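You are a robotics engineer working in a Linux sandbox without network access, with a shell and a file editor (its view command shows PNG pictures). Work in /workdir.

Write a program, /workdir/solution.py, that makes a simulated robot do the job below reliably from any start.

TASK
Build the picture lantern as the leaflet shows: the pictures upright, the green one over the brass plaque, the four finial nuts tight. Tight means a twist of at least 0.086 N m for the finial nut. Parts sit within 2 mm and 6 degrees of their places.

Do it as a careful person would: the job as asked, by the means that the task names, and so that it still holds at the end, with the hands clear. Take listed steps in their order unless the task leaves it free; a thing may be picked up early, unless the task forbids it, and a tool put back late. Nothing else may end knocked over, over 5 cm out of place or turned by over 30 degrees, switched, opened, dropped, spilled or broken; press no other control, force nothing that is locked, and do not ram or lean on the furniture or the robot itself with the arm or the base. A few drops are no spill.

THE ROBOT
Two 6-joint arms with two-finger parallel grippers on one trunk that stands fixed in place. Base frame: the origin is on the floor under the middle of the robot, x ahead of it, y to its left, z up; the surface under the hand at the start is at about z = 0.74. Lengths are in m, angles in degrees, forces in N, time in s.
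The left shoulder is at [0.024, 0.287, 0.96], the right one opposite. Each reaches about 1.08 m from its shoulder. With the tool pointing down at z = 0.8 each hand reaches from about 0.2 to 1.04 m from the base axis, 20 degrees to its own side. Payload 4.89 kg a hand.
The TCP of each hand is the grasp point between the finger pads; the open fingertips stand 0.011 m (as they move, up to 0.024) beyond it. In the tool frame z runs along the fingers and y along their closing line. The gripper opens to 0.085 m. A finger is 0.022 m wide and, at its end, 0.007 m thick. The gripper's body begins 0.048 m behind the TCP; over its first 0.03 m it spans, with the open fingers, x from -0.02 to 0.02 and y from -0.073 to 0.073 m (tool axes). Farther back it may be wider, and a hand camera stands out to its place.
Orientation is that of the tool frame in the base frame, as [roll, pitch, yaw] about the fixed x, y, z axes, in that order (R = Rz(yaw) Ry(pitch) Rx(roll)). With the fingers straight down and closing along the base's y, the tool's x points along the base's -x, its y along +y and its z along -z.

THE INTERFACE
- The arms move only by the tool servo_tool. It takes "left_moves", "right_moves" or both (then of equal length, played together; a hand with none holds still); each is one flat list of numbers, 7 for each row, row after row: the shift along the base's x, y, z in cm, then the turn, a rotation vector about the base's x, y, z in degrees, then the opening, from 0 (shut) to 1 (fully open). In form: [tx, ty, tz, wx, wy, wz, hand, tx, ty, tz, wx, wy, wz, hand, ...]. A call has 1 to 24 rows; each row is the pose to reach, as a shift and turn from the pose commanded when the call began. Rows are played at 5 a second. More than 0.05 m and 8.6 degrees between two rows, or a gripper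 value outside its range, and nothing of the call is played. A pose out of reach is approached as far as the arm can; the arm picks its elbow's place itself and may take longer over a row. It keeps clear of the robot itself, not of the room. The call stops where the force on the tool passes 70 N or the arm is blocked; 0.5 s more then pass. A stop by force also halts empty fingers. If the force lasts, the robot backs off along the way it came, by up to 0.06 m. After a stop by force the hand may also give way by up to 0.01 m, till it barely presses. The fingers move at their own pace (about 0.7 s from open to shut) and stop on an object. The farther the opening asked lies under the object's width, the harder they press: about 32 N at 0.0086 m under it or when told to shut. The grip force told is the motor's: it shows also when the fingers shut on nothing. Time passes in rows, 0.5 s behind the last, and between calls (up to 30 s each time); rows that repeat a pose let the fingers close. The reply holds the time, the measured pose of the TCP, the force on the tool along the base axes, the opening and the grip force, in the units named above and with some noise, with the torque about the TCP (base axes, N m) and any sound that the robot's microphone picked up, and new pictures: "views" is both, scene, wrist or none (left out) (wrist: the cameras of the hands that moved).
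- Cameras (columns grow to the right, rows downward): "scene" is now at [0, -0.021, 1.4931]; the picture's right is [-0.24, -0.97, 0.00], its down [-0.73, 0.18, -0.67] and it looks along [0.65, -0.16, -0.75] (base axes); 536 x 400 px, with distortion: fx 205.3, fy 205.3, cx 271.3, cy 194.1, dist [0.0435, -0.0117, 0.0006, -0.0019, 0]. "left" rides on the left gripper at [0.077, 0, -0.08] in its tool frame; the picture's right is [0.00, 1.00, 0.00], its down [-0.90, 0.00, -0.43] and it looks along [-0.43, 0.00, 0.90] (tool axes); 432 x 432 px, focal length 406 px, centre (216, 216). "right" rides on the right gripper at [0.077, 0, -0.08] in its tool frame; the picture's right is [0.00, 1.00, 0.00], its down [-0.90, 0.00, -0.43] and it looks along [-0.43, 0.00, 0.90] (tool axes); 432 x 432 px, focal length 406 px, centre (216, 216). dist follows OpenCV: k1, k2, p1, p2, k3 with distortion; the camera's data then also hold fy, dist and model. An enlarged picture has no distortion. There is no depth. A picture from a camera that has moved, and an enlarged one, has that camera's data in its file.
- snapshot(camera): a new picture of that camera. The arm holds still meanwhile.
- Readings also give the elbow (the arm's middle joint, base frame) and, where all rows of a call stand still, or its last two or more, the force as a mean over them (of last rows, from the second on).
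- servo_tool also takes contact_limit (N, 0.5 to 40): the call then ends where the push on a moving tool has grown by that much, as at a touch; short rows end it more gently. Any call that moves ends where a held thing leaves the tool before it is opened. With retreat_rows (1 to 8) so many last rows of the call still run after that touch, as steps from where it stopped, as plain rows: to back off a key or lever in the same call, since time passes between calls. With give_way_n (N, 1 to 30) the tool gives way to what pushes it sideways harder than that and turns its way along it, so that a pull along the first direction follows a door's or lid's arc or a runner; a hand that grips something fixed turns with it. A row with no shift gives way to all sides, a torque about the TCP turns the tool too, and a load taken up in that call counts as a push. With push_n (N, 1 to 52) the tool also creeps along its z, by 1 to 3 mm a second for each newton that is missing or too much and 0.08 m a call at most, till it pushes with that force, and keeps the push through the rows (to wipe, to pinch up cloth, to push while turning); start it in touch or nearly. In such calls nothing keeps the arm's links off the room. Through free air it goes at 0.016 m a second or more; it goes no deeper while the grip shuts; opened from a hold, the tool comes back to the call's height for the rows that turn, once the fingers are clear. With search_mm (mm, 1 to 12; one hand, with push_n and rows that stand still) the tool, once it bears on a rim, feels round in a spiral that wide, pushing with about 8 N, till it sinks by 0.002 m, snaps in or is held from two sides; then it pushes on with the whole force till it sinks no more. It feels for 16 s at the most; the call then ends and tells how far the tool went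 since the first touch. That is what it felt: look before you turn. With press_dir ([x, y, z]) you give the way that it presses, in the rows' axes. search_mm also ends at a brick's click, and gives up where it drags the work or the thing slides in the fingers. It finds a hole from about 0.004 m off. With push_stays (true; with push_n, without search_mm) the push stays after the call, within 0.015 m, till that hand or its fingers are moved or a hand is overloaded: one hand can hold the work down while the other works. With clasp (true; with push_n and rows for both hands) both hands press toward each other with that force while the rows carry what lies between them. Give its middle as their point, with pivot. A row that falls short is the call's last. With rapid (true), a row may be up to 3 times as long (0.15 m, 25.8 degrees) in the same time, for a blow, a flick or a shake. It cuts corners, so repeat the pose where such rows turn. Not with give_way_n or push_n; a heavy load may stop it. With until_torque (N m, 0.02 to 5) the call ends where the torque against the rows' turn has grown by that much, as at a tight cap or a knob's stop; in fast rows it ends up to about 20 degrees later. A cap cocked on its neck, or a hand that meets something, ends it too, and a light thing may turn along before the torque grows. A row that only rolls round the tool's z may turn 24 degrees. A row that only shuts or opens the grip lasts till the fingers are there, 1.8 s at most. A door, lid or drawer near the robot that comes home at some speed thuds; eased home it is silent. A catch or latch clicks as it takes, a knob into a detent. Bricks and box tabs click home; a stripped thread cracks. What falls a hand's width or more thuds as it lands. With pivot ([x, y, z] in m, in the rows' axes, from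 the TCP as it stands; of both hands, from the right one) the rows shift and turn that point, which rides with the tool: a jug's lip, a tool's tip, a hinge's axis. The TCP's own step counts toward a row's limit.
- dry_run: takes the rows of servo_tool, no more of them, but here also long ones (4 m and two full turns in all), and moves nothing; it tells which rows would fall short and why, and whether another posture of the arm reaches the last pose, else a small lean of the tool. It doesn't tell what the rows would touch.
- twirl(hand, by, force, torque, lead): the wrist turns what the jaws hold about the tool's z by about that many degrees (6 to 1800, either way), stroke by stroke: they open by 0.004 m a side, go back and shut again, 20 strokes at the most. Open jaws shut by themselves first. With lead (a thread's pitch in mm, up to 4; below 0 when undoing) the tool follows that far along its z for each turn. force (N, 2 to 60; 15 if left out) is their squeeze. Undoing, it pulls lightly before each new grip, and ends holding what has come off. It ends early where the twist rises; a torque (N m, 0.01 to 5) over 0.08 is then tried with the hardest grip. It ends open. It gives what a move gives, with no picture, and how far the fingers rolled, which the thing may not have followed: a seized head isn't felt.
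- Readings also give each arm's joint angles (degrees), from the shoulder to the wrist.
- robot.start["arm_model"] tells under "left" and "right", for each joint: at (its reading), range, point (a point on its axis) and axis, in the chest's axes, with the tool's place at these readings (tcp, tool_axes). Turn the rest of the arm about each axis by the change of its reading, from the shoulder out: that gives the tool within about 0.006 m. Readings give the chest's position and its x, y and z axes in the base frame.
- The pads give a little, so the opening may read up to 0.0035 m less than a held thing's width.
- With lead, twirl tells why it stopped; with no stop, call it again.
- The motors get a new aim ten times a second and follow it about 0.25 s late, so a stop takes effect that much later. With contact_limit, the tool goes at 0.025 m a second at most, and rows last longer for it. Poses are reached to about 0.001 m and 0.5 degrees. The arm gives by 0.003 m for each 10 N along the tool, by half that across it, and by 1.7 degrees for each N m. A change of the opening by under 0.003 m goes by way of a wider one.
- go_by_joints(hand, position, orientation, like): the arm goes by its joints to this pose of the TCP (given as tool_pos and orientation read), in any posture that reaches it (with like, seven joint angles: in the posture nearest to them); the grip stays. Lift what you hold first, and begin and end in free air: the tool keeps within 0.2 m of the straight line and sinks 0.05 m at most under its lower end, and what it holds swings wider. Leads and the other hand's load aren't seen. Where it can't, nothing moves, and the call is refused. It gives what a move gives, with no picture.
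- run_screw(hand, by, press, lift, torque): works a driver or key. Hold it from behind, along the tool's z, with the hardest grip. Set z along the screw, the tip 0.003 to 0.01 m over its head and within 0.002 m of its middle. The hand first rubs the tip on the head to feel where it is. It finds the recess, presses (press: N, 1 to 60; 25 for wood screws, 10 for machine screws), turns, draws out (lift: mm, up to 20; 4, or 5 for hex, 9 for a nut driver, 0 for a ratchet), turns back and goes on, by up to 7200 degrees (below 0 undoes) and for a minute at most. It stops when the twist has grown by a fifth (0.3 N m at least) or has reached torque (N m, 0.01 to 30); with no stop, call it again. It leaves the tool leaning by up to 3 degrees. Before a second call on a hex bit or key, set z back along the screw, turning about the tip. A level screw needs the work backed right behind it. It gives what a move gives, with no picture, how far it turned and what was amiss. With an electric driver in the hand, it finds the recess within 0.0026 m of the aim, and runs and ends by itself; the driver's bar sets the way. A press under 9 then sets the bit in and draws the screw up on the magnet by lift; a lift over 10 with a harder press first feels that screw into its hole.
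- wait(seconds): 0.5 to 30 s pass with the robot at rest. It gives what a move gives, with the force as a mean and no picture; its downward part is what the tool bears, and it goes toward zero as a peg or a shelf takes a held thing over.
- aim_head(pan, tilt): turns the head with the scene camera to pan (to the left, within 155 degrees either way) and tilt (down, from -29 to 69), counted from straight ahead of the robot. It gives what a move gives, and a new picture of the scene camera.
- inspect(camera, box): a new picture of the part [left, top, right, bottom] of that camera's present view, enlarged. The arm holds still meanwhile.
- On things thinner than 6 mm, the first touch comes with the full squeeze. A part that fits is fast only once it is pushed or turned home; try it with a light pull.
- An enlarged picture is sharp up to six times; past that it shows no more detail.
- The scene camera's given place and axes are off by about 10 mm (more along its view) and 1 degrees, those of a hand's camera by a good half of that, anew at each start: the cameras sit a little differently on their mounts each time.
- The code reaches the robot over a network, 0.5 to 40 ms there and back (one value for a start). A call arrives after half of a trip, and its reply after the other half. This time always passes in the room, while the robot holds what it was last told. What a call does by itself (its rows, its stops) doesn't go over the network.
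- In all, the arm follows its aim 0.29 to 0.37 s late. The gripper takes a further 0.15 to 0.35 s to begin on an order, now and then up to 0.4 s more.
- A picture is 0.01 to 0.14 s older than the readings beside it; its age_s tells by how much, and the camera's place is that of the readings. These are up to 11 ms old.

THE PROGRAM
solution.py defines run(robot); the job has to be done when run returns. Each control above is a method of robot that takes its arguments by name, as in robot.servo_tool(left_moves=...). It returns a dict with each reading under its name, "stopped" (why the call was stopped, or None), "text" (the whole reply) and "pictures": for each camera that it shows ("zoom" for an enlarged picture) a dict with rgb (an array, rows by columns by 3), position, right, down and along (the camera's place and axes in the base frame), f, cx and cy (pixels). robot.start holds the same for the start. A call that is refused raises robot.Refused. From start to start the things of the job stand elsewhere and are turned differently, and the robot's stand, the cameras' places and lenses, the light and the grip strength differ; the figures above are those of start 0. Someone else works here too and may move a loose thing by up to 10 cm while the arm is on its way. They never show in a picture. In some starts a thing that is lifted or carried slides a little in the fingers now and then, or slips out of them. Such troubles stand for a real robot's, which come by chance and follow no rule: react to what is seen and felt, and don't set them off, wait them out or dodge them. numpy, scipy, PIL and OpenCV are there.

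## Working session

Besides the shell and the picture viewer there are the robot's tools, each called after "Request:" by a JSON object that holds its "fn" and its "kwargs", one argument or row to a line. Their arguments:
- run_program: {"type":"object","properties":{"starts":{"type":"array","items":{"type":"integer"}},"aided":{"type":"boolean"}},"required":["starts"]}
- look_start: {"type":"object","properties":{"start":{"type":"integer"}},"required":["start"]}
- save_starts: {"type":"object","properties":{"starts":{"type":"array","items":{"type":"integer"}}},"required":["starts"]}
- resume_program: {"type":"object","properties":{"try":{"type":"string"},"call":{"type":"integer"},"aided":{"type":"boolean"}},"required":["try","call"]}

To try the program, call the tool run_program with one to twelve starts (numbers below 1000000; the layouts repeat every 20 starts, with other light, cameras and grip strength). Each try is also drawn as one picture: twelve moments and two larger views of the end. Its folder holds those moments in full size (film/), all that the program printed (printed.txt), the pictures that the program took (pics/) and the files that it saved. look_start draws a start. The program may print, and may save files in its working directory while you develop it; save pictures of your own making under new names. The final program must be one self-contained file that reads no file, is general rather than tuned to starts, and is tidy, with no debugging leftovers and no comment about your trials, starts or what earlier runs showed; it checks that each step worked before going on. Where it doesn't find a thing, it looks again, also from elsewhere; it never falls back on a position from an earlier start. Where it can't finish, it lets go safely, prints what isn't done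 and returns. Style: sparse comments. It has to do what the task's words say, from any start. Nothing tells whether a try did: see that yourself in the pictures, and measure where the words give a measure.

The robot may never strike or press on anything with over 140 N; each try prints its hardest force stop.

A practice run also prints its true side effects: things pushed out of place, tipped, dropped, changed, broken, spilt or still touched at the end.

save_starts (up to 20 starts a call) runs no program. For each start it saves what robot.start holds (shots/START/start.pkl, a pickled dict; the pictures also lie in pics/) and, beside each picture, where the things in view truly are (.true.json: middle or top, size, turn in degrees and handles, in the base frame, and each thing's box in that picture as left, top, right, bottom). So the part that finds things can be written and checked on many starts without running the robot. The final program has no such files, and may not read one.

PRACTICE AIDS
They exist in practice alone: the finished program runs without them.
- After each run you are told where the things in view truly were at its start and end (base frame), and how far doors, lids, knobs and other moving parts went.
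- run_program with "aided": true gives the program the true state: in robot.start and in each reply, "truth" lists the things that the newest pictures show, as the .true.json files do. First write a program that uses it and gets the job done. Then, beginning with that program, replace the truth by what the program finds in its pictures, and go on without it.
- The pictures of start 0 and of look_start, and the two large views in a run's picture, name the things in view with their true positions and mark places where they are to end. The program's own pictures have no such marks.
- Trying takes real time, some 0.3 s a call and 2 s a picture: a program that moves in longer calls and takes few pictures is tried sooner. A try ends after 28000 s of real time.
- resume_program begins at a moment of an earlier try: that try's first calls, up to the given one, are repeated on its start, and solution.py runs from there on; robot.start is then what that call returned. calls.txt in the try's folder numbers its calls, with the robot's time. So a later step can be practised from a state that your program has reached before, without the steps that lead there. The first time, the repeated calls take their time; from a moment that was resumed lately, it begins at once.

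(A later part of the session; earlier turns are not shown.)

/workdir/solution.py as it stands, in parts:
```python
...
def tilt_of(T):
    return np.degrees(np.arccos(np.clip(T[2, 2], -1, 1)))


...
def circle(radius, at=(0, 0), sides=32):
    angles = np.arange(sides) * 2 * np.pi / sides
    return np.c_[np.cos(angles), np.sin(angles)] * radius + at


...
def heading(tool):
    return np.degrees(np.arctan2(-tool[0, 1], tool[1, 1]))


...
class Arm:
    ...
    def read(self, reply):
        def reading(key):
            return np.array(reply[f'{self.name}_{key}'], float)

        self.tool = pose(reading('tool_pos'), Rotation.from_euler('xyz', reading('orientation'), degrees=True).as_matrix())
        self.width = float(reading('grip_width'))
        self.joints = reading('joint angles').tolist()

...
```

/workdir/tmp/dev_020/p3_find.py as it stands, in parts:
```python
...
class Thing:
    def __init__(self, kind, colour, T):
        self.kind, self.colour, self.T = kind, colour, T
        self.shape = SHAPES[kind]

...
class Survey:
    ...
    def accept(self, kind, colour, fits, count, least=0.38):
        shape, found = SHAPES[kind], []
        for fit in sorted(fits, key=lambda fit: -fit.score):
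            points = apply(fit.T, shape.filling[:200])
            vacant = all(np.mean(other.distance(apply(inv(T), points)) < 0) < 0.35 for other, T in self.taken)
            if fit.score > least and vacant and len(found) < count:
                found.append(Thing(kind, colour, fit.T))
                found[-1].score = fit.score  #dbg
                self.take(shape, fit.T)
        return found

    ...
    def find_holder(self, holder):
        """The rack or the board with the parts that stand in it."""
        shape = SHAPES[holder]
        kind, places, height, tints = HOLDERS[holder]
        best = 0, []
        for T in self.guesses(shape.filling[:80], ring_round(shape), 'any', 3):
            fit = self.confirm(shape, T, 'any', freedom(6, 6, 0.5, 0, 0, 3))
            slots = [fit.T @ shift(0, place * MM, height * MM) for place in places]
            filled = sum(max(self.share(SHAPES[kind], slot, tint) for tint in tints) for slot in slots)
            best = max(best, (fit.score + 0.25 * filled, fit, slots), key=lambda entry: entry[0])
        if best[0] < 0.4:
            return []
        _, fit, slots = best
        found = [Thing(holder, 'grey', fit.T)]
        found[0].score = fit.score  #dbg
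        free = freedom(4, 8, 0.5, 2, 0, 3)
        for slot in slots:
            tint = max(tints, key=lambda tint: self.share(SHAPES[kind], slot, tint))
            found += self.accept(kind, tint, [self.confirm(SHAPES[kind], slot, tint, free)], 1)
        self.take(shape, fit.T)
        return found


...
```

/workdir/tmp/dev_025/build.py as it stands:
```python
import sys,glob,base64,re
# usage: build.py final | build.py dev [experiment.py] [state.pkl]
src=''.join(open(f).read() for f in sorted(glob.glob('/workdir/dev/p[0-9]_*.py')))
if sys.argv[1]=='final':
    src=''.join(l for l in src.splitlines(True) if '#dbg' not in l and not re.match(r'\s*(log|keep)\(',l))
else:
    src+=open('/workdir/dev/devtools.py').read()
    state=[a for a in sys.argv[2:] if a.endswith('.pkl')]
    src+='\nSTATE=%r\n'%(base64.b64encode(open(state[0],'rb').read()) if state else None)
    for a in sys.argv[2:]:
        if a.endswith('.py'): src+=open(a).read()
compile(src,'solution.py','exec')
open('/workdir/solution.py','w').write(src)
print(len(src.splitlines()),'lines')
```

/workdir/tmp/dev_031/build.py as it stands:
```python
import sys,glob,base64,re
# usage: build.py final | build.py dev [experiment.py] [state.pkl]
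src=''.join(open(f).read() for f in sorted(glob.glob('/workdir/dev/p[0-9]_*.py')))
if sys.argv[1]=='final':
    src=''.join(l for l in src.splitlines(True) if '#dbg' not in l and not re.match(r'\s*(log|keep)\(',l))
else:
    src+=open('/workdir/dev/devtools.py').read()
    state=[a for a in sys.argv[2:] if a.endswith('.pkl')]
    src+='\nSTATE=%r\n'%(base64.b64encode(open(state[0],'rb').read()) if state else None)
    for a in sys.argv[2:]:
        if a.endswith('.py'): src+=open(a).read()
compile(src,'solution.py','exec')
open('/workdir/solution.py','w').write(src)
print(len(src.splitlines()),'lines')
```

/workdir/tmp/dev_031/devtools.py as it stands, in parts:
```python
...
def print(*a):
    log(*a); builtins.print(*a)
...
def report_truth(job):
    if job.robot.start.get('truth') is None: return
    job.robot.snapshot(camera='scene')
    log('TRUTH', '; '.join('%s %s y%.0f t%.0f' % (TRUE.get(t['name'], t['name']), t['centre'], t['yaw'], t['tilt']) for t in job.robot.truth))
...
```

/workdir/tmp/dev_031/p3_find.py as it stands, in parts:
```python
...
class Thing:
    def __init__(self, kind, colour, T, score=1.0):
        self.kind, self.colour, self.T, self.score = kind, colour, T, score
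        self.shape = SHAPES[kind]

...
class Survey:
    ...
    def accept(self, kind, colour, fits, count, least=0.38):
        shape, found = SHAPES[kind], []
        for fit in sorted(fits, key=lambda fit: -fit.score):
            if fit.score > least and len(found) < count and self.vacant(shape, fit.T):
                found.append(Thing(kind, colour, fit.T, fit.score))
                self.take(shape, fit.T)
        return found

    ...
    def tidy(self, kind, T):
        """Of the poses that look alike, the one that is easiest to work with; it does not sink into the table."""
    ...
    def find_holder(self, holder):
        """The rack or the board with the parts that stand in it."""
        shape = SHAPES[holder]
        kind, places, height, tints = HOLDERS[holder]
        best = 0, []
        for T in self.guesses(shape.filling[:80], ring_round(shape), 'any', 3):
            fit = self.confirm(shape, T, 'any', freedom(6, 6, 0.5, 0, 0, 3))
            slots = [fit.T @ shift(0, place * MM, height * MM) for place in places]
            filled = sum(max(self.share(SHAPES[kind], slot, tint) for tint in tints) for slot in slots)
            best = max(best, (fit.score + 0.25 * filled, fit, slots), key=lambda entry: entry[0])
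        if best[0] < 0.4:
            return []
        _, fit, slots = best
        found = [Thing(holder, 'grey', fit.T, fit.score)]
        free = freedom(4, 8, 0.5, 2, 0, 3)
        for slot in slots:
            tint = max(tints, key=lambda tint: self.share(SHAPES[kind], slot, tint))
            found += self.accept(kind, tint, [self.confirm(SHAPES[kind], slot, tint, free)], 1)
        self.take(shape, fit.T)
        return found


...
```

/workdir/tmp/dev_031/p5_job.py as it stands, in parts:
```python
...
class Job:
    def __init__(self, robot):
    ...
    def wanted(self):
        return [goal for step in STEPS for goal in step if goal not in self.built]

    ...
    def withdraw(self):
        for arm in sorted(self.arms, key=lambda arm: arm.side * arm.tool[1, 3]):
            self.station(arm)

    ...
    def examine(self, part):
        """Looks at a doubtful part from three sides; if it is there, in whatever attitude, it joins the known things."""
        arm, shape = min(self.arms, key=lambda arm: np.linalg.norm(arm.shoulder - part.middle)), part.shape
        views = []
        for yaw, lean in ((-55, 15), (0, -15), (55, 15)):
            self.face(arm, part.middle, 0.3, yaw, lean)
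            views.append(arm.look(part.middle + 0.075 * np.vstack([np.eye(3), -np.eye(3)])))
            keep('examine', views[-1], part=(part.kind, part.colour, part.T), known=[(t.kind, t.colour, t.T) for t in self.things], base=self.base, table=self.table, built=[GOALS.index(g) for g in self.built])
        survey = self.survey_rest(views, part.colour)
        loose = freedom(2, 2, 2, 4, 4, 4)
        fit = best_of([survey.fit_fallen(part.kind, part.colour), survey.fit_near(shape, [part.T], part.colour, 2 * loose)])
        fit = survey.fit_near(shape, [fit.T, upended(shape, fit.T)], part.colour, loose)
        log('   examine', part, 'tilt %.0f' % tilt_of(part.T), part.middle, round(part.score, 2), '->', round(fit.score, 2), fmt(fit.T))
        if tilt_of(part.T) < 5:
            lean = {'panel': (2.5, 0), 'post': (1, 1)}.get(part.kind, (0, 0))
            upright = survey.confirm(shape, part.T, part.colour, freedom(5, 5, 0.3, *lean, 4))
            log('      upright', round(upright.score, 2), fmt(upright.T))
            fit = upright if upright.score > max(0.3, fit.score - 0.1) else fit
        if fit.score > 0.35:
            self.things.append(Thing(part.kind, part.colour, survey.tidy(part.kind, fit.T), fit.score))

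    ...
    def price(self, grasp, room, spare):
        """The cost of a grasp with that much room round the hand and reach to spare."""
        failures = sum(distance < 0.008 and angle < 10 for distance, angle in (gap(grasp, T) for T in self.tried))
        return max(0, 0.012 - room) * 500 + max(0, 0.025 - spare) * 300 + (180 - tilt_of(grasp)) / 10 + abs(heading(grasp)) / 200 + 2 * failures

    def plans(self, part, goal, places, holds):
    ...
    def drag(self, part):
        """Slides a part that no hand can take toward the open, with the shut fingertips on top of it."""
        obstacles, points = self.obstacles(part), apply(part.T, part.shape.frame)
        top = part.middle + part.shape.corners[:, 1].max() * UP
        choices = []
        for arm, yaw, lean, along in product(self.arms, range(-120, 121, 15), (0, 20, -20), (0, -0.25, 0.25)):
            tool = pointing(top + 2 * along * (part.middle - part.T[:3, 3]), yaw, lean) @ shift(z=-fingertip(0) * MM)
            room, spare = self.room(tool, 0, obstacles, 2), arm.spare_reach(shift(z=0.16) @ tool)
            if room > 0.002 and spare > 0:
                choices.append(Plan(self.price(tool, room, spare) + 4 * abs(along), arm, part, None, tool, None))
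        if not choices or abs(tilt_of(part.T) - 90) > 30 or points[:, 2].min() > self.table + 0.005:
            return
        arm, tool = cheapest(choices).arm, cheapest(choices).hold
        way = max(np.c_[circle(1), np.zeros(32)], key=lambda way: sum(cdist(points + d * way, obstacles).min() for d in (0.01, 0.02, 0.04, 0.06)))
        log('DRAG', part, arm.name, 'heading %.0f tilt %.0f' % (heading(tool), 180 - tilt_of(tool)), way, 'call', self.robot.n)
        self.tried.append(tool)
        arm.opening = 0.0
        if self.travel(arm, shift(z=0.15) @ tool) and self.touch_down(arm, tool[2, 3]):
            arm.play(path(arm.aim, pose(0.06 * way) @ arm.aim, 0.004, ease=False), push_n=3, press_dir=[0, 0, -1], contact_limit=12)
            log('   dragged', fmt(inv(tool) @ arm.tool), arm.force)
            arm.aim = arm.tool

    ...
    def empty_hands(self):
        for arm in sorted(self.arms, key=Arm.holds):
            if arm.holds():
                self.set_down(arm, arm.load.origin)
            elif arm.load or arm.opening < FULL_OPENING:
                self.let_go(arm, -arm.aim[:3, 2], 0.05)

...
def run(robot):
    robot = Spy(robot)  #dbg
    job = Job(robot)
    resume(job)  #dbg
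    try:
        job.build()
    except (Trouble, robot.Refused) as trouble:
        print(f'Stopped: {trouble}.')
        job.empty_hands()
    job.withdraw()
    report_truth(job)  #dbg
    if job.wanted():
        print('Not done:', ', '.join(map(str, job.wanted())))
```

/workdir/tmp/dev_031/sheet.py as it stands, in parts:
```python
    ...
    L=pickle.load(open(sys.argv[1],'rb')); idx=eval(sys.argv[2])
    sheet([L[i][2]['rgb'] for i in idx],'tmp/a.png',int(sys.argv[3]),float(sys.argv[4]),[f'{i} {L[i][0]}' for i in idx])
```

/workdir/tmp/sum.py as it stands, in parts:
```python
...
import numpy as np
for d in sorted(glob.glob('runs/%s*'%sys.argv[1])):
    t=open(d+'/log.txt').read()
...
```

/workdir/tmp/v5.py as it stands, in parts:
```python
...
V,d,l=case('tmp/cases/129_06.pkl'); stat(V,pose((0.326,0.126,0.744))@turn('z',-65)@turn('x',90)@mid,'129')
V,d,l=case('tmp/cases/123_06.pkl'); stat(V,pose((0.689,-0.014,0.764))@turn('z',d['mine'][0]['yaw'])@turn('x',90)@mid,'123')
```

```bash
cd /workdir && python3 - <<'E'
import re
def sub(f,a,b):
    s=open(f).read(); assert s.count(a)==1,(f,a,s.count(a)); open(f,'w').write(s.replace(a,b))
sub('dev/p3_find.py',"""    def __init__(self, kind, colour, T, score=1.0):
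        self.kind, self.colour, self.T, self.score = kind, colour, T, score
""","""    def __init__(self, kind, colour, T):
        self.kind, self.colour, self.T = kind, colour, T
""")
sub('dev/p3_find.py',"found.append(Thing(kind, colour, fit.T, fit.score))\n","found.append(Thing(kind, colour, fit.T))\n                found[-1].score = fit.score  #dbg\n")
sub('dev/p3_find.py',"[Thing(holder, 'grey', fit.T, fit.score)]","[Thing(holder, 'grey', fit.T)]")
sub('dev/p5_job.py',"survey.tidy(part.kind, fit.T), fit.score))","survey.tidy(part.kind, fit.T)))")
sub('dev/p5_job.py',"round(part.score, 2), '->'","round(getattr(part, 'score', 0), 2), '->'")
sub('dev/p5_job.py',"""    except (Trouble, robot.Refused) as trouble:
        print(f'Stopped: {trouble}.')
        job.empty_hands()
    job.withdraw()
    report_truth(job)  #dbg
    if job.wanted():
        print('Not done:', ', '.join(map(str, job.wanted())))""","""    except (Trouble, ValueError, robot.Refused) as trouble:
        print(f'Stopped: {trouble}.')
        with suppress(robot.Refused):
            job.empty_hands()
    with suppress(robot.Refused):
        job.withdraw()
    report_truth(job)  #dbg
    print(f"Not done: {', '.join(map(str, job.wanted()))}." if job.wanted() else 'The lantern is built.')""")
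sub('dev/p5_job.py',"""        return max(0, 0.012 - room) * 500 + max(0, 0.025 - spare) * 300 + (180 - tilt_of(grasp)) / 10 + abs(heading(grasp)) / 200 + 2 * failures
""","""        awkwardness = (180 - tilt_of(grasp)) / 10 + abs(heading(grasp)) / 200
        return max(0, 0.012 - room) * 500 + max(0, 0.025 - spare) * 300 + awkwardness + 2 * failures
""")
sub('dev/p5_job.py',"""        way = max(np.c_[circle(1), np.zeros(32)], key=lambda way: sum(cdist(points + d * way, obstacles).min() for d in (0.01, 0.02, 0.04, 0.06)))
""","""        ways = np.c_[circle(1), np.zeros(32)]
        way = max(ways, key=lambda way: sum(cdist(points + d * way, obstacles).min() for d in (0.01, 0.02, 0.04, 0.06)))
""")
E
python3 dev/build.py final && grep -n "dbg\|log(\|keep(\|truth\|save(\|Spy\|open(" solution.py; sed -n '/^def run/,$p' solution.py
```

```text
1700 lines
503:    red, green, blue = np.log(view.smooth / table + 0.04).transpose(2, 0, 1)
def run(robot):
    job = Job(robot)
    try:
        job.build()
    except (Trouble, ValueError, robot.Refused) as trouble:
        print(f'Stopped: {trouble}.')
        with suppress(robot.Refused):
            job.empty_hands()
    with suppress(robot.Refused):
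        job.withdraw()
    print(f"Not done: {', '.join(map(str, job.wanted()))}." if job.wanted() else 'The lantern is built.')
```

Request:
{"fn": "run_program", "kwargs": {
  "starts": [204,205,206,207,208,209],
  "aided": false
}}

```text
start 204: the program ran to its end; ended at 1484 s after 440 calls; force stops 0; side effects: none; picture: runs/032_start204/film.png
truly, at the start (base frame, m): lantern base middle [0.731, 0.134, 0.799], turned -33.0 degrees; battery tea light middle [0.565, 0.182, 0.758], turned -35.0 degrees; diffuser tube middle [0.628, -0.009, 0.77], turned 56.0 degrees; corner post middle [0.792, -0.103, 0.792], turned -88.0 degrees; corner post middle [0.794, -0.148, 0.792], turned -88.0 degrees; corner post middle [0.796, -0.193, 0.792], turned -88.0 degrees; corner post middle [0.797, -0.238, 0.792], turned -88.0 degrees; spring panel middle [0.699, 0.324, 0.786], turned -27.0 degrees; summer panel middle [0.746, 0.416, 0.786], turned -27.0 degrees; autumn panel middle [0.675, 0.278, 0.786], turned -27.0 degrees; winter panel middle [0.724, 0.372, 0.786], turned -27.0 degrees; lantern roof middle [0.565, -0.252, 0.76], turned 169.0 degrees; finial nut middle [0.624, 0.207, 0.752], turned -118.0 degrees; finial nut middle [0.574, 0.093, 0.752], turned -17.0 degrees; finial nut middle [0.554, 0.437, 0.752], turned -121.0 degrees; finial nut middle [0.764, 0.519, 0.752], turned -44.0 degrees
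truly, at the end (base frame, m): lantern base middle [0.73, 0.135, 0.799], turned -34.0 degrees; battery tea light middle [0.731, 0.135, 0.774], turned -70.0 degrees; corner post middle [0.676, 0.124, 0.8], turned -34.0 degrees; corner post middle [0.741, 0.08, 0.8], turned -123.0 degrees; corner post middle [0.719, 0.191, 0.8], turned 57.0 degrees; spring panel middle [0.709, 0.102, 0.801], turned -34.0 degrees; summer panel middle [0.764, 0.113, 0.801], turned 56.0 degrees; autumn panel middle [0.753, 0.168, 0.801], turned -34.0 degrees; winter panel middle [0.698, 0.157, 0.801], turned 57.0 degrees; lantern roof middle [0.731, 0.136, 0.864], turned 146.0 degrees; finial nut middle [0.742, 0.08, 0.862], turned -167.0 degrees; finial nut middle [0.675, 0.124, 0.862], turned -77.0 degrees; finial nut middle [0.786, 0.147, 0.862], turned -177.0 degrees; finial nut middle [0.719, 0.191, 0.862], turned -106.0 degrees
The lantern is built.

start 205: the program ran to its end; ended at 1477 s after 440 calls; force stops 0; side effects: none; picture: runs/032_start205/film.png
truly, at the start (base frame, m): lantern base middle [0.74, -0.042, 0.799], turned -85.0 degrees; battery tea light middle [0.695, 0.071, 0.758], turned 163.0 degrees; diffuser tube middle [0.56, -0.025, 0.77], turned -73.0 degrees; corner post middle [0.776, -0.22, 0.792], turned -66.0 degrees; corner post middle [0.794, -0.262, 0.792], turned -66.0 degrees; corner post middle [0.813, -0.303, 0.792], turned -66.0 degrees; corner post middle [0.831, -0.344, 0.792], turned -66.0 degrees; spring panel middle [0.824, 0.14, 0.786], turned -11.0 degrees; summer panel middle [0.844, 0.243, 0.786], turned -11.0 degrees; autumn panel middle [0.814, 0.089, 0.786], turned -11.0 degrees; winter panel middle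 [0.834, 0.194, 0.786], turned -11.0 degrees; lantern roof middle [0.486, -0.184, 0.76], turned -13.0 degrees; finial nut middle [0.735, 0.29, 0.752], turned -139.0 degrees; finial nut middle [0.827, -0.138, 0.752], turned 168.0 degrees; finial nut middle [0.681, 0.2, 0.752], turned -96.0 degrees; finial nut middle [0.485, 0.055, 0.752], turned 153.0 degrees
truly, at the end (base frame, m): lantern base middle [0.739, -0.041, 0.799], turned -85.0 degrees; corner post middle [0.697, -0.005, 0.8], turned 5.0 degrees; corner post middle [0.703, -0.084, 0.8], turned -86.0 degrees; corner post middle [0.776, 0.002, 0.8], turned -86.0 degrees; spring panel middle [0.7, -0.044, 0.801], turned -85.0 degrees; winter panel middle [0.737, -0.002, 0.801], turned 5.0 degrees; lantern roof middle [0.74, -0.041, 0.864], turned 5.0 degrees; finial nut middle [0.696, -0.005, 0.862], turned -163.0 degrees; finial nut middle [0.703, -0.084, 0.862], turned 154.0 degrees; finial nut middle [0.776, 0.002, 0.862], turned -113.0 degrees; finial nut middle [0.783, -0.078, 0.862], turned 125.0 degrees
The lantern is built.

start 206: the program ran to its end; ended at 1468 s after 415 calls; force stops 0; side effects: none; picture: runs/032_start206/film.png
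truly, at the start (base frame, m): lantern base middle [0.717, -0.027, 0.799], turned -96.0 degrees; battery tea light middle [0.621, 0.077, 0.758], turned -152.0 degrees; diffuser tube middle [0.597, -0.049, 0.77], turned 11.0 degrees; corner post middle [0.811, -0.251, 0.792], turned -63.0 degrees; corner post middle [0.831, -0.291, 0.792], turned -63.0 degrees; corner post middle [0.852, -0.331, 0.792], turned -63.0 degrees; corner post middle [0.872, -0.372, 0.792], turned -63.0 degrees; spring panel middle [0.711, 0.202, 0.786], turned -8.0 degrees; summer panel middle [0.726, 0.305, 0.786], turned -8.0 degrees; autumn panel middle [0.703, 0.15, 0.786], turned -8.0 degrees; winter panel middle [0.719, 0.256, 0.786], turned -8.0 degrees; lantern roof middle [0.567, -0.178, 0.76], turned 178.0 degrees; finial nut middle [0.468, 0.085, 0.752], turned -162.0 degrees; finial nut middle [0.635, 0.204, 0.752], turned -129.0 degrees; finial nut middle [0.763, 0.404, 0.752], turned 76.0 degrees; finial nut middle [0.815, 0.236, 0.752], turned 48.0 degrees
truly, at the end (base frame, m): lantern base middle [0.715, -0.026, 0.799], turned -97.0 degrees; corner post middle [0.672, -0.061, 0.8], turned -98.0 degrees; corner post middle [0.682, 0.019, 0.8], turned -6.0 degrees; corner post middle [0.751, -0.071, 0.8], turned -7.0 degrees; spring panel middle [0.677, -0.021, 0.801], turned 83.0 degrees; summer panel middle [0.711, -0.066, 0.801], turned -7.0 degrees; winter panel middle [0.721, 0.013, 0.801], turned -7.0 degrees; lantern roof middle [0.716, -0.026, 0.864], turned 173.0 degrees; finial nut middle [0.681, 0.018, 0.862], turned 162.0 degrees; finial nut middle [0.761, 0.009, 0.862], turned -159.0 degrees; finial nut middle [0.751, -0.071, 0.862], turned 45.0 degrees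; finial nut middle [0.671, -0.061, 0.862], turned 9.0 degrees
The lantern is built.

start 207: the program ran to its end; ended at 1585 s after 493 calls; force stops 0; side effects: none; picture: runs/032_start207/film.png
truly, at the start (base frame, m): lantern base middle [0.611, 0.1, 0.799], turned -82.0 degrees; battery tea light middle [0.555, 0.346, 0.758], turned 131.0 degrees; diffuser tube middle [0.501, 0.23, 0.77], turned -12.0 degrees; corner post middle [0.784, -0.095, 0.792], turned -91.0 degrees; corner post middle [0.784, -0.14, 0.792], turned -91.0 degrees; corner post middle [0.783, -0.185, 0.792], turned -91.0 degrees; corner post middle [0.782, -0.23, 0.792], turned -91.0 degrees; spring panel middle [0.662, 0.349, 0.786], turned 0.0 degrees; summer panel middle [0.661, 0.453, 0.786], turned 0.0 degrees; autumn panel middle [0.662, 0.297, 0.786], turned 0.0 degrees; winter panel middle [0.662, 0.404, 0.786], turned 0.0 degrees; lantern roof middle [0.565, -0.1, 0.76], turned -47.0 degrees; finial nut middle [0.727, 0.513, 0.752], turned 33.0 degrees; finial nut middle [0.602, 0.407, 0.752], turned 173.0 degrees; finial nut middle [0.54, 0.488, 0.752], turned -150.0 degrees; finial nut middle [0.57, 0.258, 0.752], turned -89.0 degrees
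truly, at the end (base frame, m): lantern base middle [0.61, 0.102, 0.799], turned -82.0 degrees; corner post middle [0.657, 0.068, 0.8], turned -83.0 degrees; corner post middle [0.577, 0.057, 0.8], turned -82.0 degrees; corner post middle [0.566, 0.137, 0.8], turned -171.0 degrees; spring panel middle [0.572, 0.097, 0.801], turned -82.0 degrees; summer panel middle [0.617, 0.063, 0.801], turned 8.0 degrees; lantern roof middle [0.611, 0.103, 0.864], turned 8.0 degrees; finial nut middle [0.577, 0.057, 0.862], turned 21.0 degrees; finial nut middle [0.656, 0.068, 0.862], turned 157.0 degrees; finial nut middle [0.566, 0.136, 0.862], turned -160.0 degrees; finial nut middle [0.645, 0.148, 0.862], turned -108.0 degrees
The lantern is built.

start 208: the program ran to its end; ended at 1893 s after 614 calls; force stops 0; side effects: none; picture: runs/032_start208/film.png
truly, at the start (base frame, m): lantern base middle [0.571, 0.008, 0.799], turned 152.0 degrees; battery tea light middle [0.406, -0.056, 0.758], turned 160.0 degrees; diffuser tube middle [0.569, -0.341, 0.77], turned 46.0 degrees; corner post middle [0.693, -0.167, 0.792], turned -90.0 degrees; corner post middle [0.693, -0.212, 0.792], turned -90.0 degrees; corner post middle [0.693, -0.257, 0.792], turned -90.0 degrees; corner post middle [0.692, -0.302, 0.792], turned -90.0 degrees; spring panel middle [0.578, 0.231, 0.786], turned -4.0 degrees; summer panel middle [0.584, 0.335, 0.786], turned -4.0 degrees; autumn panel middle [0.575, 0.18, 0.786], turned -4.0 degrees; winter panel middle [0.581, 0.286, 0.786], turned -4.0 degrees; lantern roof middle [0.521, -0.18, 0.76], turned -145.0 degrees; finial nut middle [0.709, 0.032, 0.752], turned -93.0 degrees; finial nut middle [0.707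, 0.267, 0.752], turned -139.0 degrees; finial nut middle [0.699, -0.052, 0.752], turned 104.0 degrees; finial nut middle [0.487, 0.28, 0.752], turned 44.0 degrees
truly, at the end (base frame, m): lantern base middle [0.57, 0.01, 0.799], turned 151.0 degrees; corner post middle [0.554, 0.063, 0.8], turned 151.0 degrees; corner post middle [0.516, -0.007, 0.8], turned 151.0 degrees; corner post middle [0.586, -0.046, 0.8], turned -119.0 degrees; summer panel middle [0.535, 0.028, 0.801], turned 61.0 degrees; autumn panel middle [0.55, -0.026, 0.801], turned -29.0 degrees; lantern roof middle [0.57, 0.009, 0.864], turned 151.0 degrees; finial nut middle [0.624, 0.025, 0.862], turned -134.0 degrees; finial nut middle [0.586, -0.045, 0.862], turned 168.0 degrees; finial nut middle [0.554, 0.063, 0.862], turned -135.0 degrees; finial nut middle [0.516, -0.007, 0.862], turned -9.0 degrees
The lantern is built.

start 209: the program ran to its end; ended at 1439 s after 414 calls; force stops 0; side effects: none; picture: runs/032_start209/film.png
truly, at the start (base frame, m): lantern base middle [0.551, 0.02, 0.799], turned -20.0 degrees; battery tea light middle [0.539, -0.278, 0.758], turned 65.0 degrees; diffuser tube middle [0.554, 0.218, 0.77], turned 71.0 degrees; corner post middle [0.704, -0.068, 0.792], turned -95.0 degrees; corner post middle [0.7, -0.112, 0.792], turned -95.0 degrees; corner post middle [0.696, -0.157, 0.792], turned -95.0 degrees; corner post middle [0.692, -0.202, 0.792], turned -95.0 degrees; spring panel middle [0.64, 0.293, 0.786], turned 0.0 degrees; summer panel middle [0.639, 0.397, 0.786], turned 0.0 degrees; autumn panel middle [0.641, 0.241, 0.786], turned 0.0 degrees; winter panel middle [0.64, 0.348, 0.786], turned 0.0 degrees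; lantern roof middle [0.588, -0.159, 0.76], turned 96.0 degrees; finial nut middle [0.531, 0.311, 0.752], turned -46.0 degrees; finial nut middle [0.469, 0.394, 0.752], turned -50.0 degrees; finial nut middle [0.639, 0.132, 0.752], turned -125.0 degrees; finial nut middle [0.68, 0.173, 0.752], turned 130.0 degrees
truly, at the end (base frame, m): lantern base middle [0.55, 0.023, 0.799], turned -21.0 degrees; diffuser tube middle [0.55, 0.023, 0.79], turned 47.0 degrees; corner post middle [0.573, -0.028, 0.8], turned -111.0 degrees; corner post middle [0.499, 0.001, 0.8], turned 159.0 degrees; corner post middle [0.527, 0.075, 0.8], turned 159.0 degrees; spring panel middle [0.535, -0.014, 0.801], turned -21.0 degrees; summer panel middle [0.588, 0.009, 0.801], turned 69.0 degrees; autumn panel middle [0.565, 0.061, 0.801], turned -21.0 degrees; winter panel middle [0.513, 0.037, 0.801], turned 69.0 degrees; lantern roof middle [0.55, 0.024, 0.864], turned 69.0 degrees; finial nut middle [0.527, 0.075, 0.862], turned -92.0 degrees; finial nut middle [0.602, 0.046, 0.862], turned -95.0 degrees; finial nut middle [0.573, -0.028, 0.862], turned 177.0 degrees; finial nut middle [0.498, 0.0, 0.862], turned 84.0 degrees
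The lantern is built.
```

```bash
cd /workdir && ls runs/032_start208 runs/032_start208/film && cat runs/032_start208/printed.txt && sed -n 1,12p runs/032_start208/calls.txt | cut -c1-250 && md5sum solution.py && cp solution.py tmp/final_032.py
```

```text
runs/032_start208:
calls.txt
film
film.png
pics
printed.txt
solution.py

runs/032_start208/film:
00_0s.png
01_48s.png
02_91s.png
03_168s.png
04_265s.png
05_371s.png
06_577s.png
07_760s.png
08_994s.png
09_1278s.png
10_1526s.png
11_1893s.png
The lantern is built.
1 3.5 s servo_tool
2 7.2 s servo_tool
3 9.3 s servo_tool
4 9.3 s snapshot
5 12.4 s servo_tool
6 12.4 s snapshot
7 15.3 s servo_tool
8 15.3 s snapshot
9 18.4 s servo_tool
10 18.4 s snapshot
11 21.7 s servo_tool
12 23.8 s servo_tool
fd4f1ed0a5efc98a30202d1cef0bb7a8  solution.py
```

View /workdir/runs/032_start208/film.png

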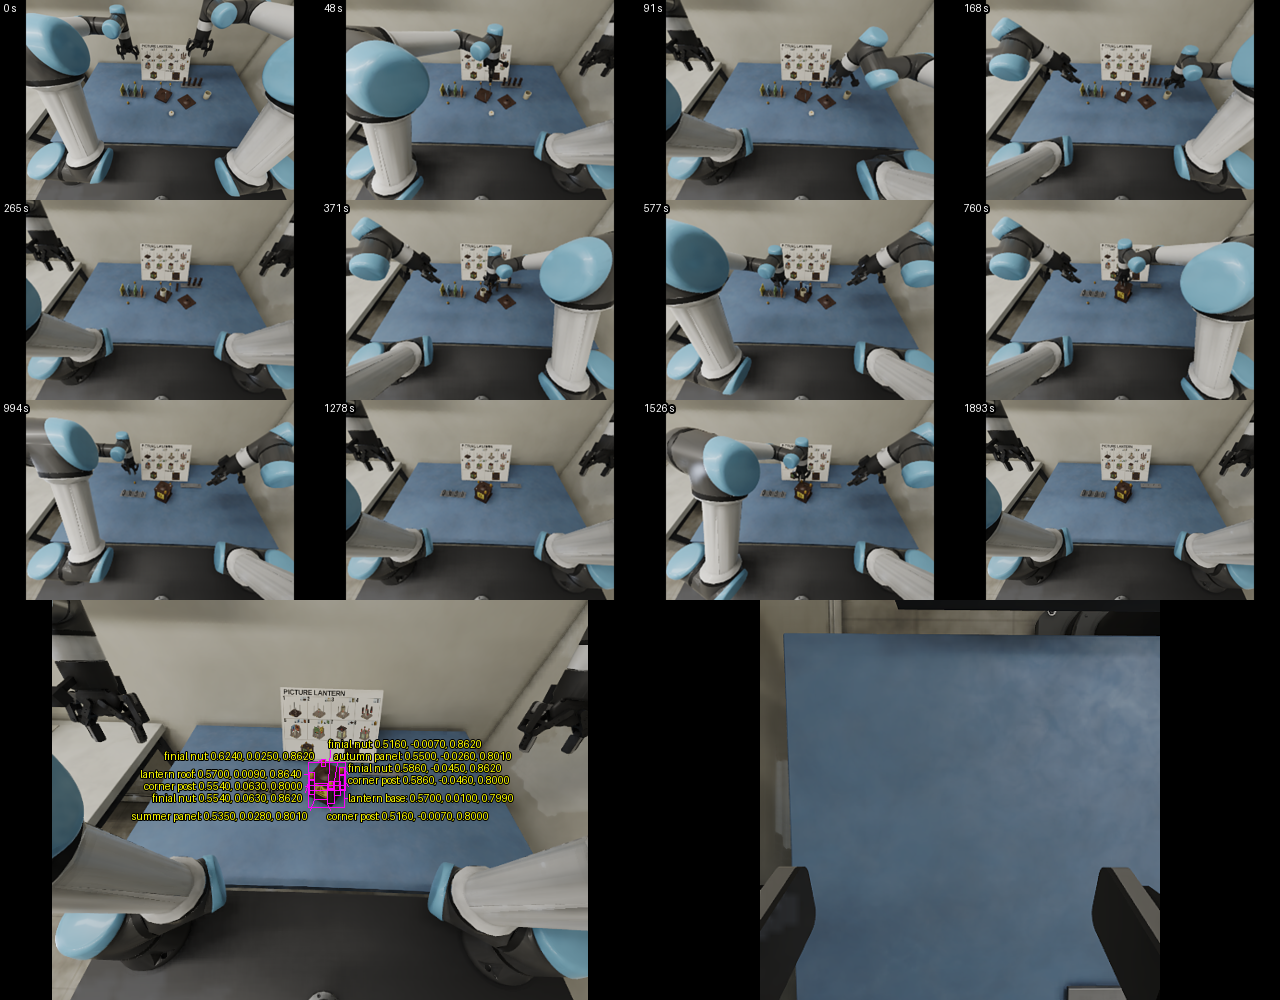

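```bash
cd /workdir && cut -d' ' -f4- runs/032_start208/calls.txt | sort | uniq -c; ls runs/032_start208/pics | wc -l; ls runs/032_start208/pics | head -8; ls runs/032_start208/pics | tail -6; for s in 204 205 206 207 208 209; do echo $s $(awk '$4=="snapshot"{printf "%s@%d ",$1,$2}' runs/032_start$s/calls.txt); done
```

```text
     36 go_by_joints
    137 inspect
    397 servo_tool
     32 snapshot
     12 twirl
344
000_left.json
000_left.png
000_right.json
000_right.png
000_scene.json
000_scene.png
005_left.json
005_left.png
656_zoom.json
656_zoom.png
674_zoom.json
674_zoom.png
675_zoom.json
675_zoom.png
204 4@8 6@11 8@14 10@17 13@22 15@25 17@28 19@31
205 4@8 6@11 8@14 10@17 13@22 15@25 17@28 19@31 390@1217 392@1220 394@1223 396@1226 399@1231 401@1234 403@1237 405@1240
206 4@9 6@12 8@15 10@18 13@24 15@27 17@30 19@33
207 4@8 6@11 8@14 10@17 13@22 15@25 17@28 19@31 343@663 345@666 347@669 349@672 352@677 354@680 356@683 358@686
208 4@9 6@12 8@15 10@18 13@23 15@26 17@29 19@33 118@237 120@240 122@243 124@246 127@252 129@255 131@258 133@261 472@1265 474@1268 476@1271 478@1274 481@1280 483@1283 485@1286 487@1289 548@1590 550@1593 552@1596 554@1599 557@1604 559@1607 561@1610 563@1613
209 4@8 6@11 8@14 10@17 13@23 15@26 17@29 19@32
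```

```bash
cd /workdir && cat > tmp/why.py <<'E'
# usage: why.py RUNPREFIX : the calls and pictures before each new look round
import sys,glob,cv2,numpy as np
rows=[]
for d in sorted(glob.glob('runs/%s*'%sys.argv[1])):
    C=[l.split() for l in open(d+'/calls.txt')]
    P=[p for p in sorted(glob.glob(d+'/pics/*.png'),key=lambda p:int(p.split('/')[-1].split('_')[0])) if '/000_' not in p]
    shots=[c for c in C if c[3] in('snapshot','inspect')]
    assert len(P)==len(shots),(len(P),len(shots))
    for k,c in enumerate(shots):
        if k>8 and c[3]=='snapshot' and shots[k-1][3]=='inspect':
            n=int(c[0]); print(d[5:],n,' '.join('%s:%s'%(x[0],x[3][:5]) for x in C[n-24:n]))
            ims=[]
            for j in range(k-4,k):
                im=cv2.resize(cv2.imread(P[j]),(300,300)); cv2.putText(im,'%s call %s %ss'%(d[-3:],shots[j][0],shots[j][1]),(4,16),0,0.5,(0,255,255),1); ims.append(im)
            rows.append(np.hstack(ims))
if rows: cv2.imwrite('tmp/a.png',np.vstack(rows))
E
cat > tmp/ends.py <<'E'
import sys,glob,cv2,numpy as np
ims=[]
for d in sorted(glob.glob('runs/%s*'%sys.argv[1])):
    P=sorted(glob.glob(d+'/pics/*.png'),key=lambda p:int(p.split('/')[-1].split('_')[0]))
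    for p in P[-2:]:
        im=cv2.resize(cv2.imread(p),(380,380)); cv2.putText(im,d[-3:],(4,18),0,0.6,(0,255,255),2); ims.append(im)
while len(ims)%4: ims.append(ims[0]*0)
cv2.imwrite('tmp/b.png',np.vstack([np.hstack(ims[i:i+4]) for i in range(0,len(ims),4)]))
E
python3 tmp/why.py 032; python3 tmp/ends.py 032
```

```text
032_start205 390 367:inspe 368:servo 369:go_by 370:servo 371:servo 372:servo 373:servo 374:servo 375:twirl 376:twirl 377:twirl 378:servo 379:servo 380:servo 381:servo 382:servo 383:inspe 384:inspe 385:servo 386:servo 387:servo 388:servo 389:servo 390:snaps
032_start207 343 320:servo 321:servo 322:servo 323:servo 324:inspe 325:inspe 326:servo 327:servo 328:inspe 329:servo 330:go_by 331:servo 332:inspe 333:servo 334:servo 335:servo 336:servo 337:servo 338:servo 339:servo 340:servo 341:servo 342:servo 343:snaps
032_start208 118 95:servo 96:servo 97:servo 98:servo 99:servo 100:inspe 101:inspe 102:servo 103:inspe 104:servo 105:go_by 106:servo 107:inspe 108:servo 109:servo 110:servo 111:servo 112:servo 113:servo 114:servo 115:servo 116:servo 117:servo 118:snaps
032_start208 472 449:servo 450:inspe 451:servo 452:servo 453:servo 454:servo 455:servo 456:servo 457:inspe 458:inspe 459:servo 460:inspe 461:inspe 462:servo 463:servo 464:servo 465:inspe 466:inspe 467:servo 468:servo 469:servo 470:servo 471:servo 472:snaps
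032_start208 548 525:servo 526:inspe 527:inspe 528:servo 529:servo 530:inspe 531:servo 532:go_by 533:servo 534:inspe 535:servo 536:servo 537:servo 538:servo 539:servo 540:servo 541:servo 542:servo 543:servo 544:servo 545:servo 546:servo 547:servo 548:snaps
```

View /workdir/tmp/a.png

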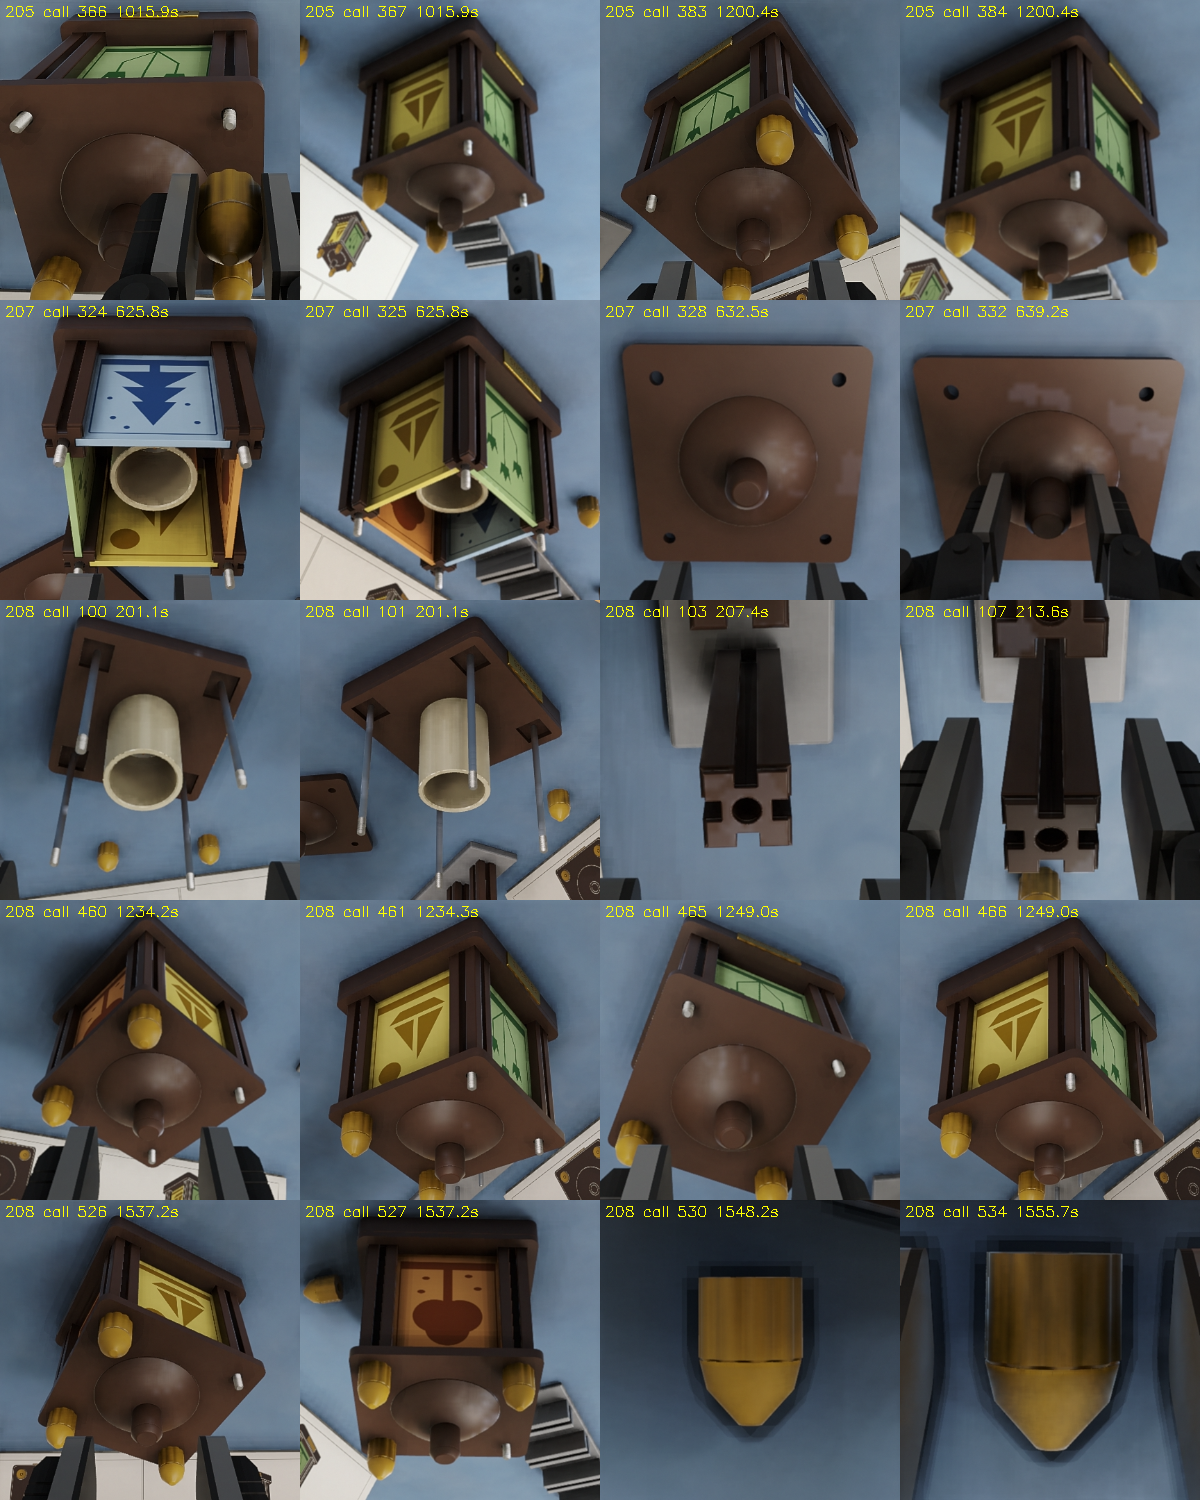

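View /workdir/tmp/b.png

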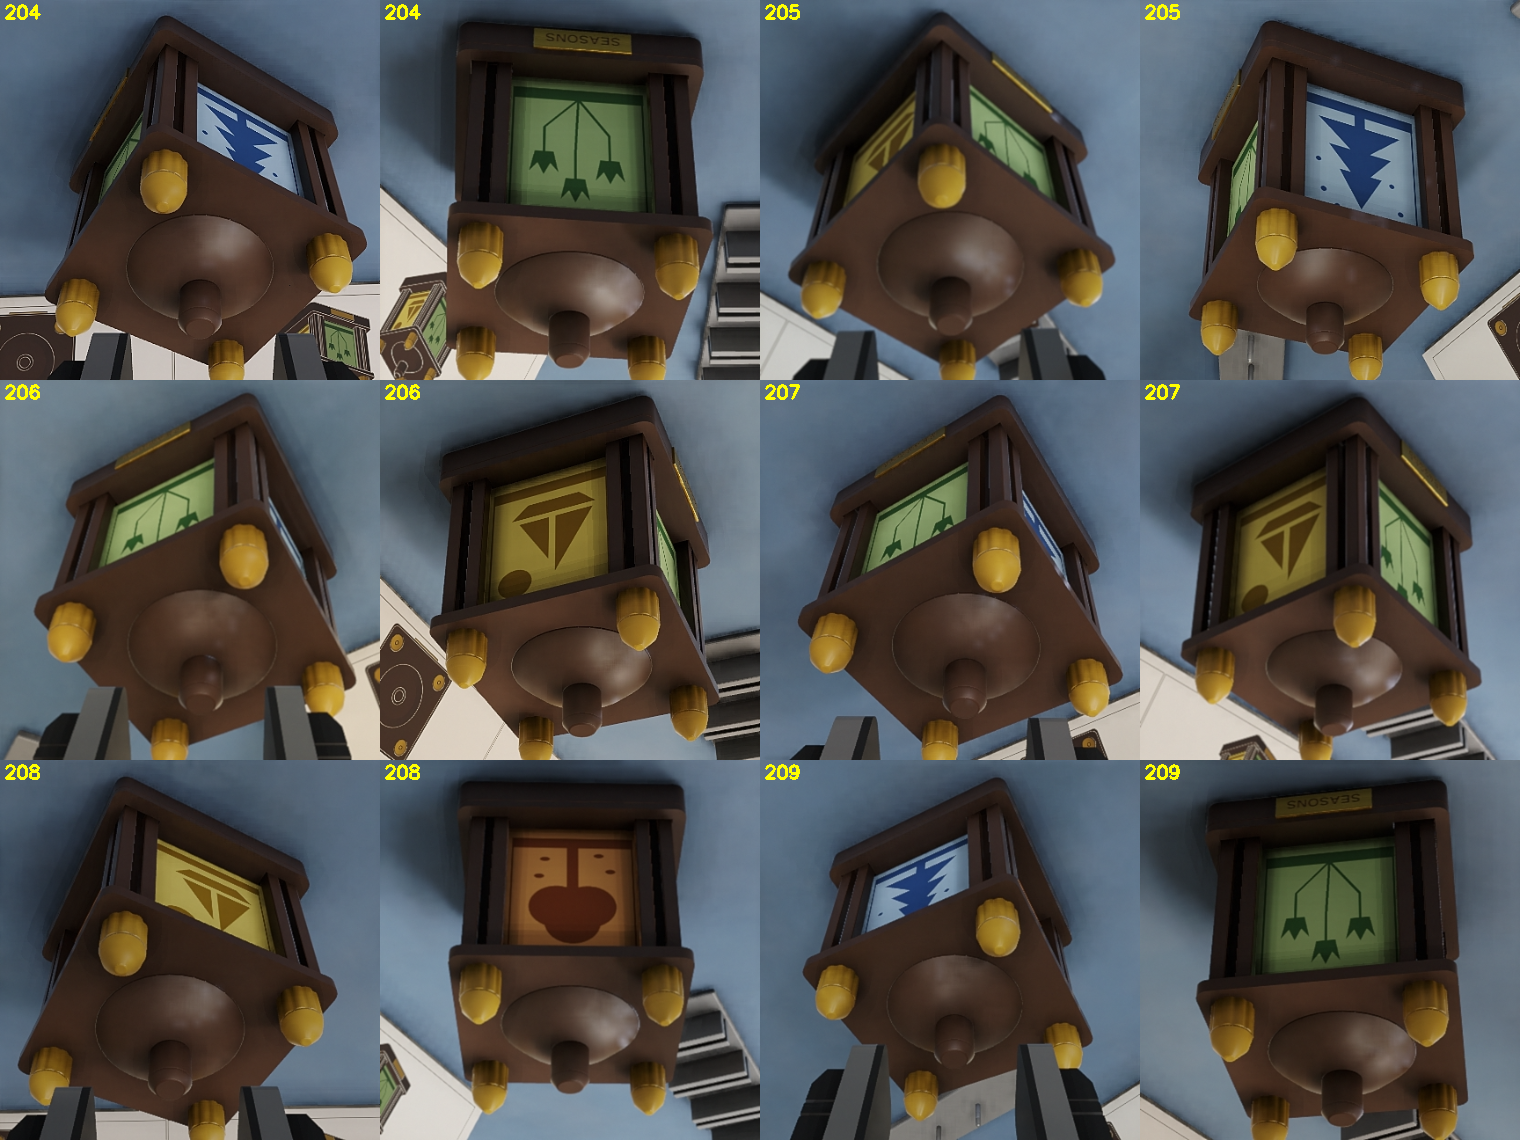

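```bash
cd /workdir && cat > tmp/pics.py <<'E'
# usage: pics.py RUN firstcall lastcall [size] [cols]
import sys,glob,cv2,numpy as np
d='runs/'+sys.argv[1]; a,b=int(sys.argv[2]),int(sys.argv[3]); S=int(sys.argv[4]) if len(sys.argv)>4 else 260; cols=int(sys.argv[5]) if len(sys.argv)>5 else 6
C=[l.split() for l in open(d+'/calls.txt')]
P=[p for p in sorted(glob.glob(d+'/pics/*.png'),key=lambda p:int(p.split('/')[-1].split('_')[0])) if '/000_' not in p]
shots=[c for c in C if c[3] in('snapshot','inspect')]
ims=[]
for c,p in zip(shots,P):
    if a<=int(c[0])<=b:
        im=cv2.resize(cv2.imread(p),(S,S),interpolation=cv2.INTER_AREA); cv2.putText(im,'%s %ss'%(c[0],c[1]),(4,16),0,0.5,(0,255,255),1); ims.append(im)
while len(ims)%cols: ims.append(ims[0]*0)
cv2.imwrite(sys.argv[6] if len(sys.argv)>6 else 'tmp/a.png',np.vstack([np.hstack(ims[i:i+cols]) for i in range(0,len(ims),cols)]))
E
python3 tmp/pics.py 032_start208 444 590 200 8; python3 tmp/pics.py 032_start207 343 385 250 6 tmp/b.png
```

```text
(no output)
```

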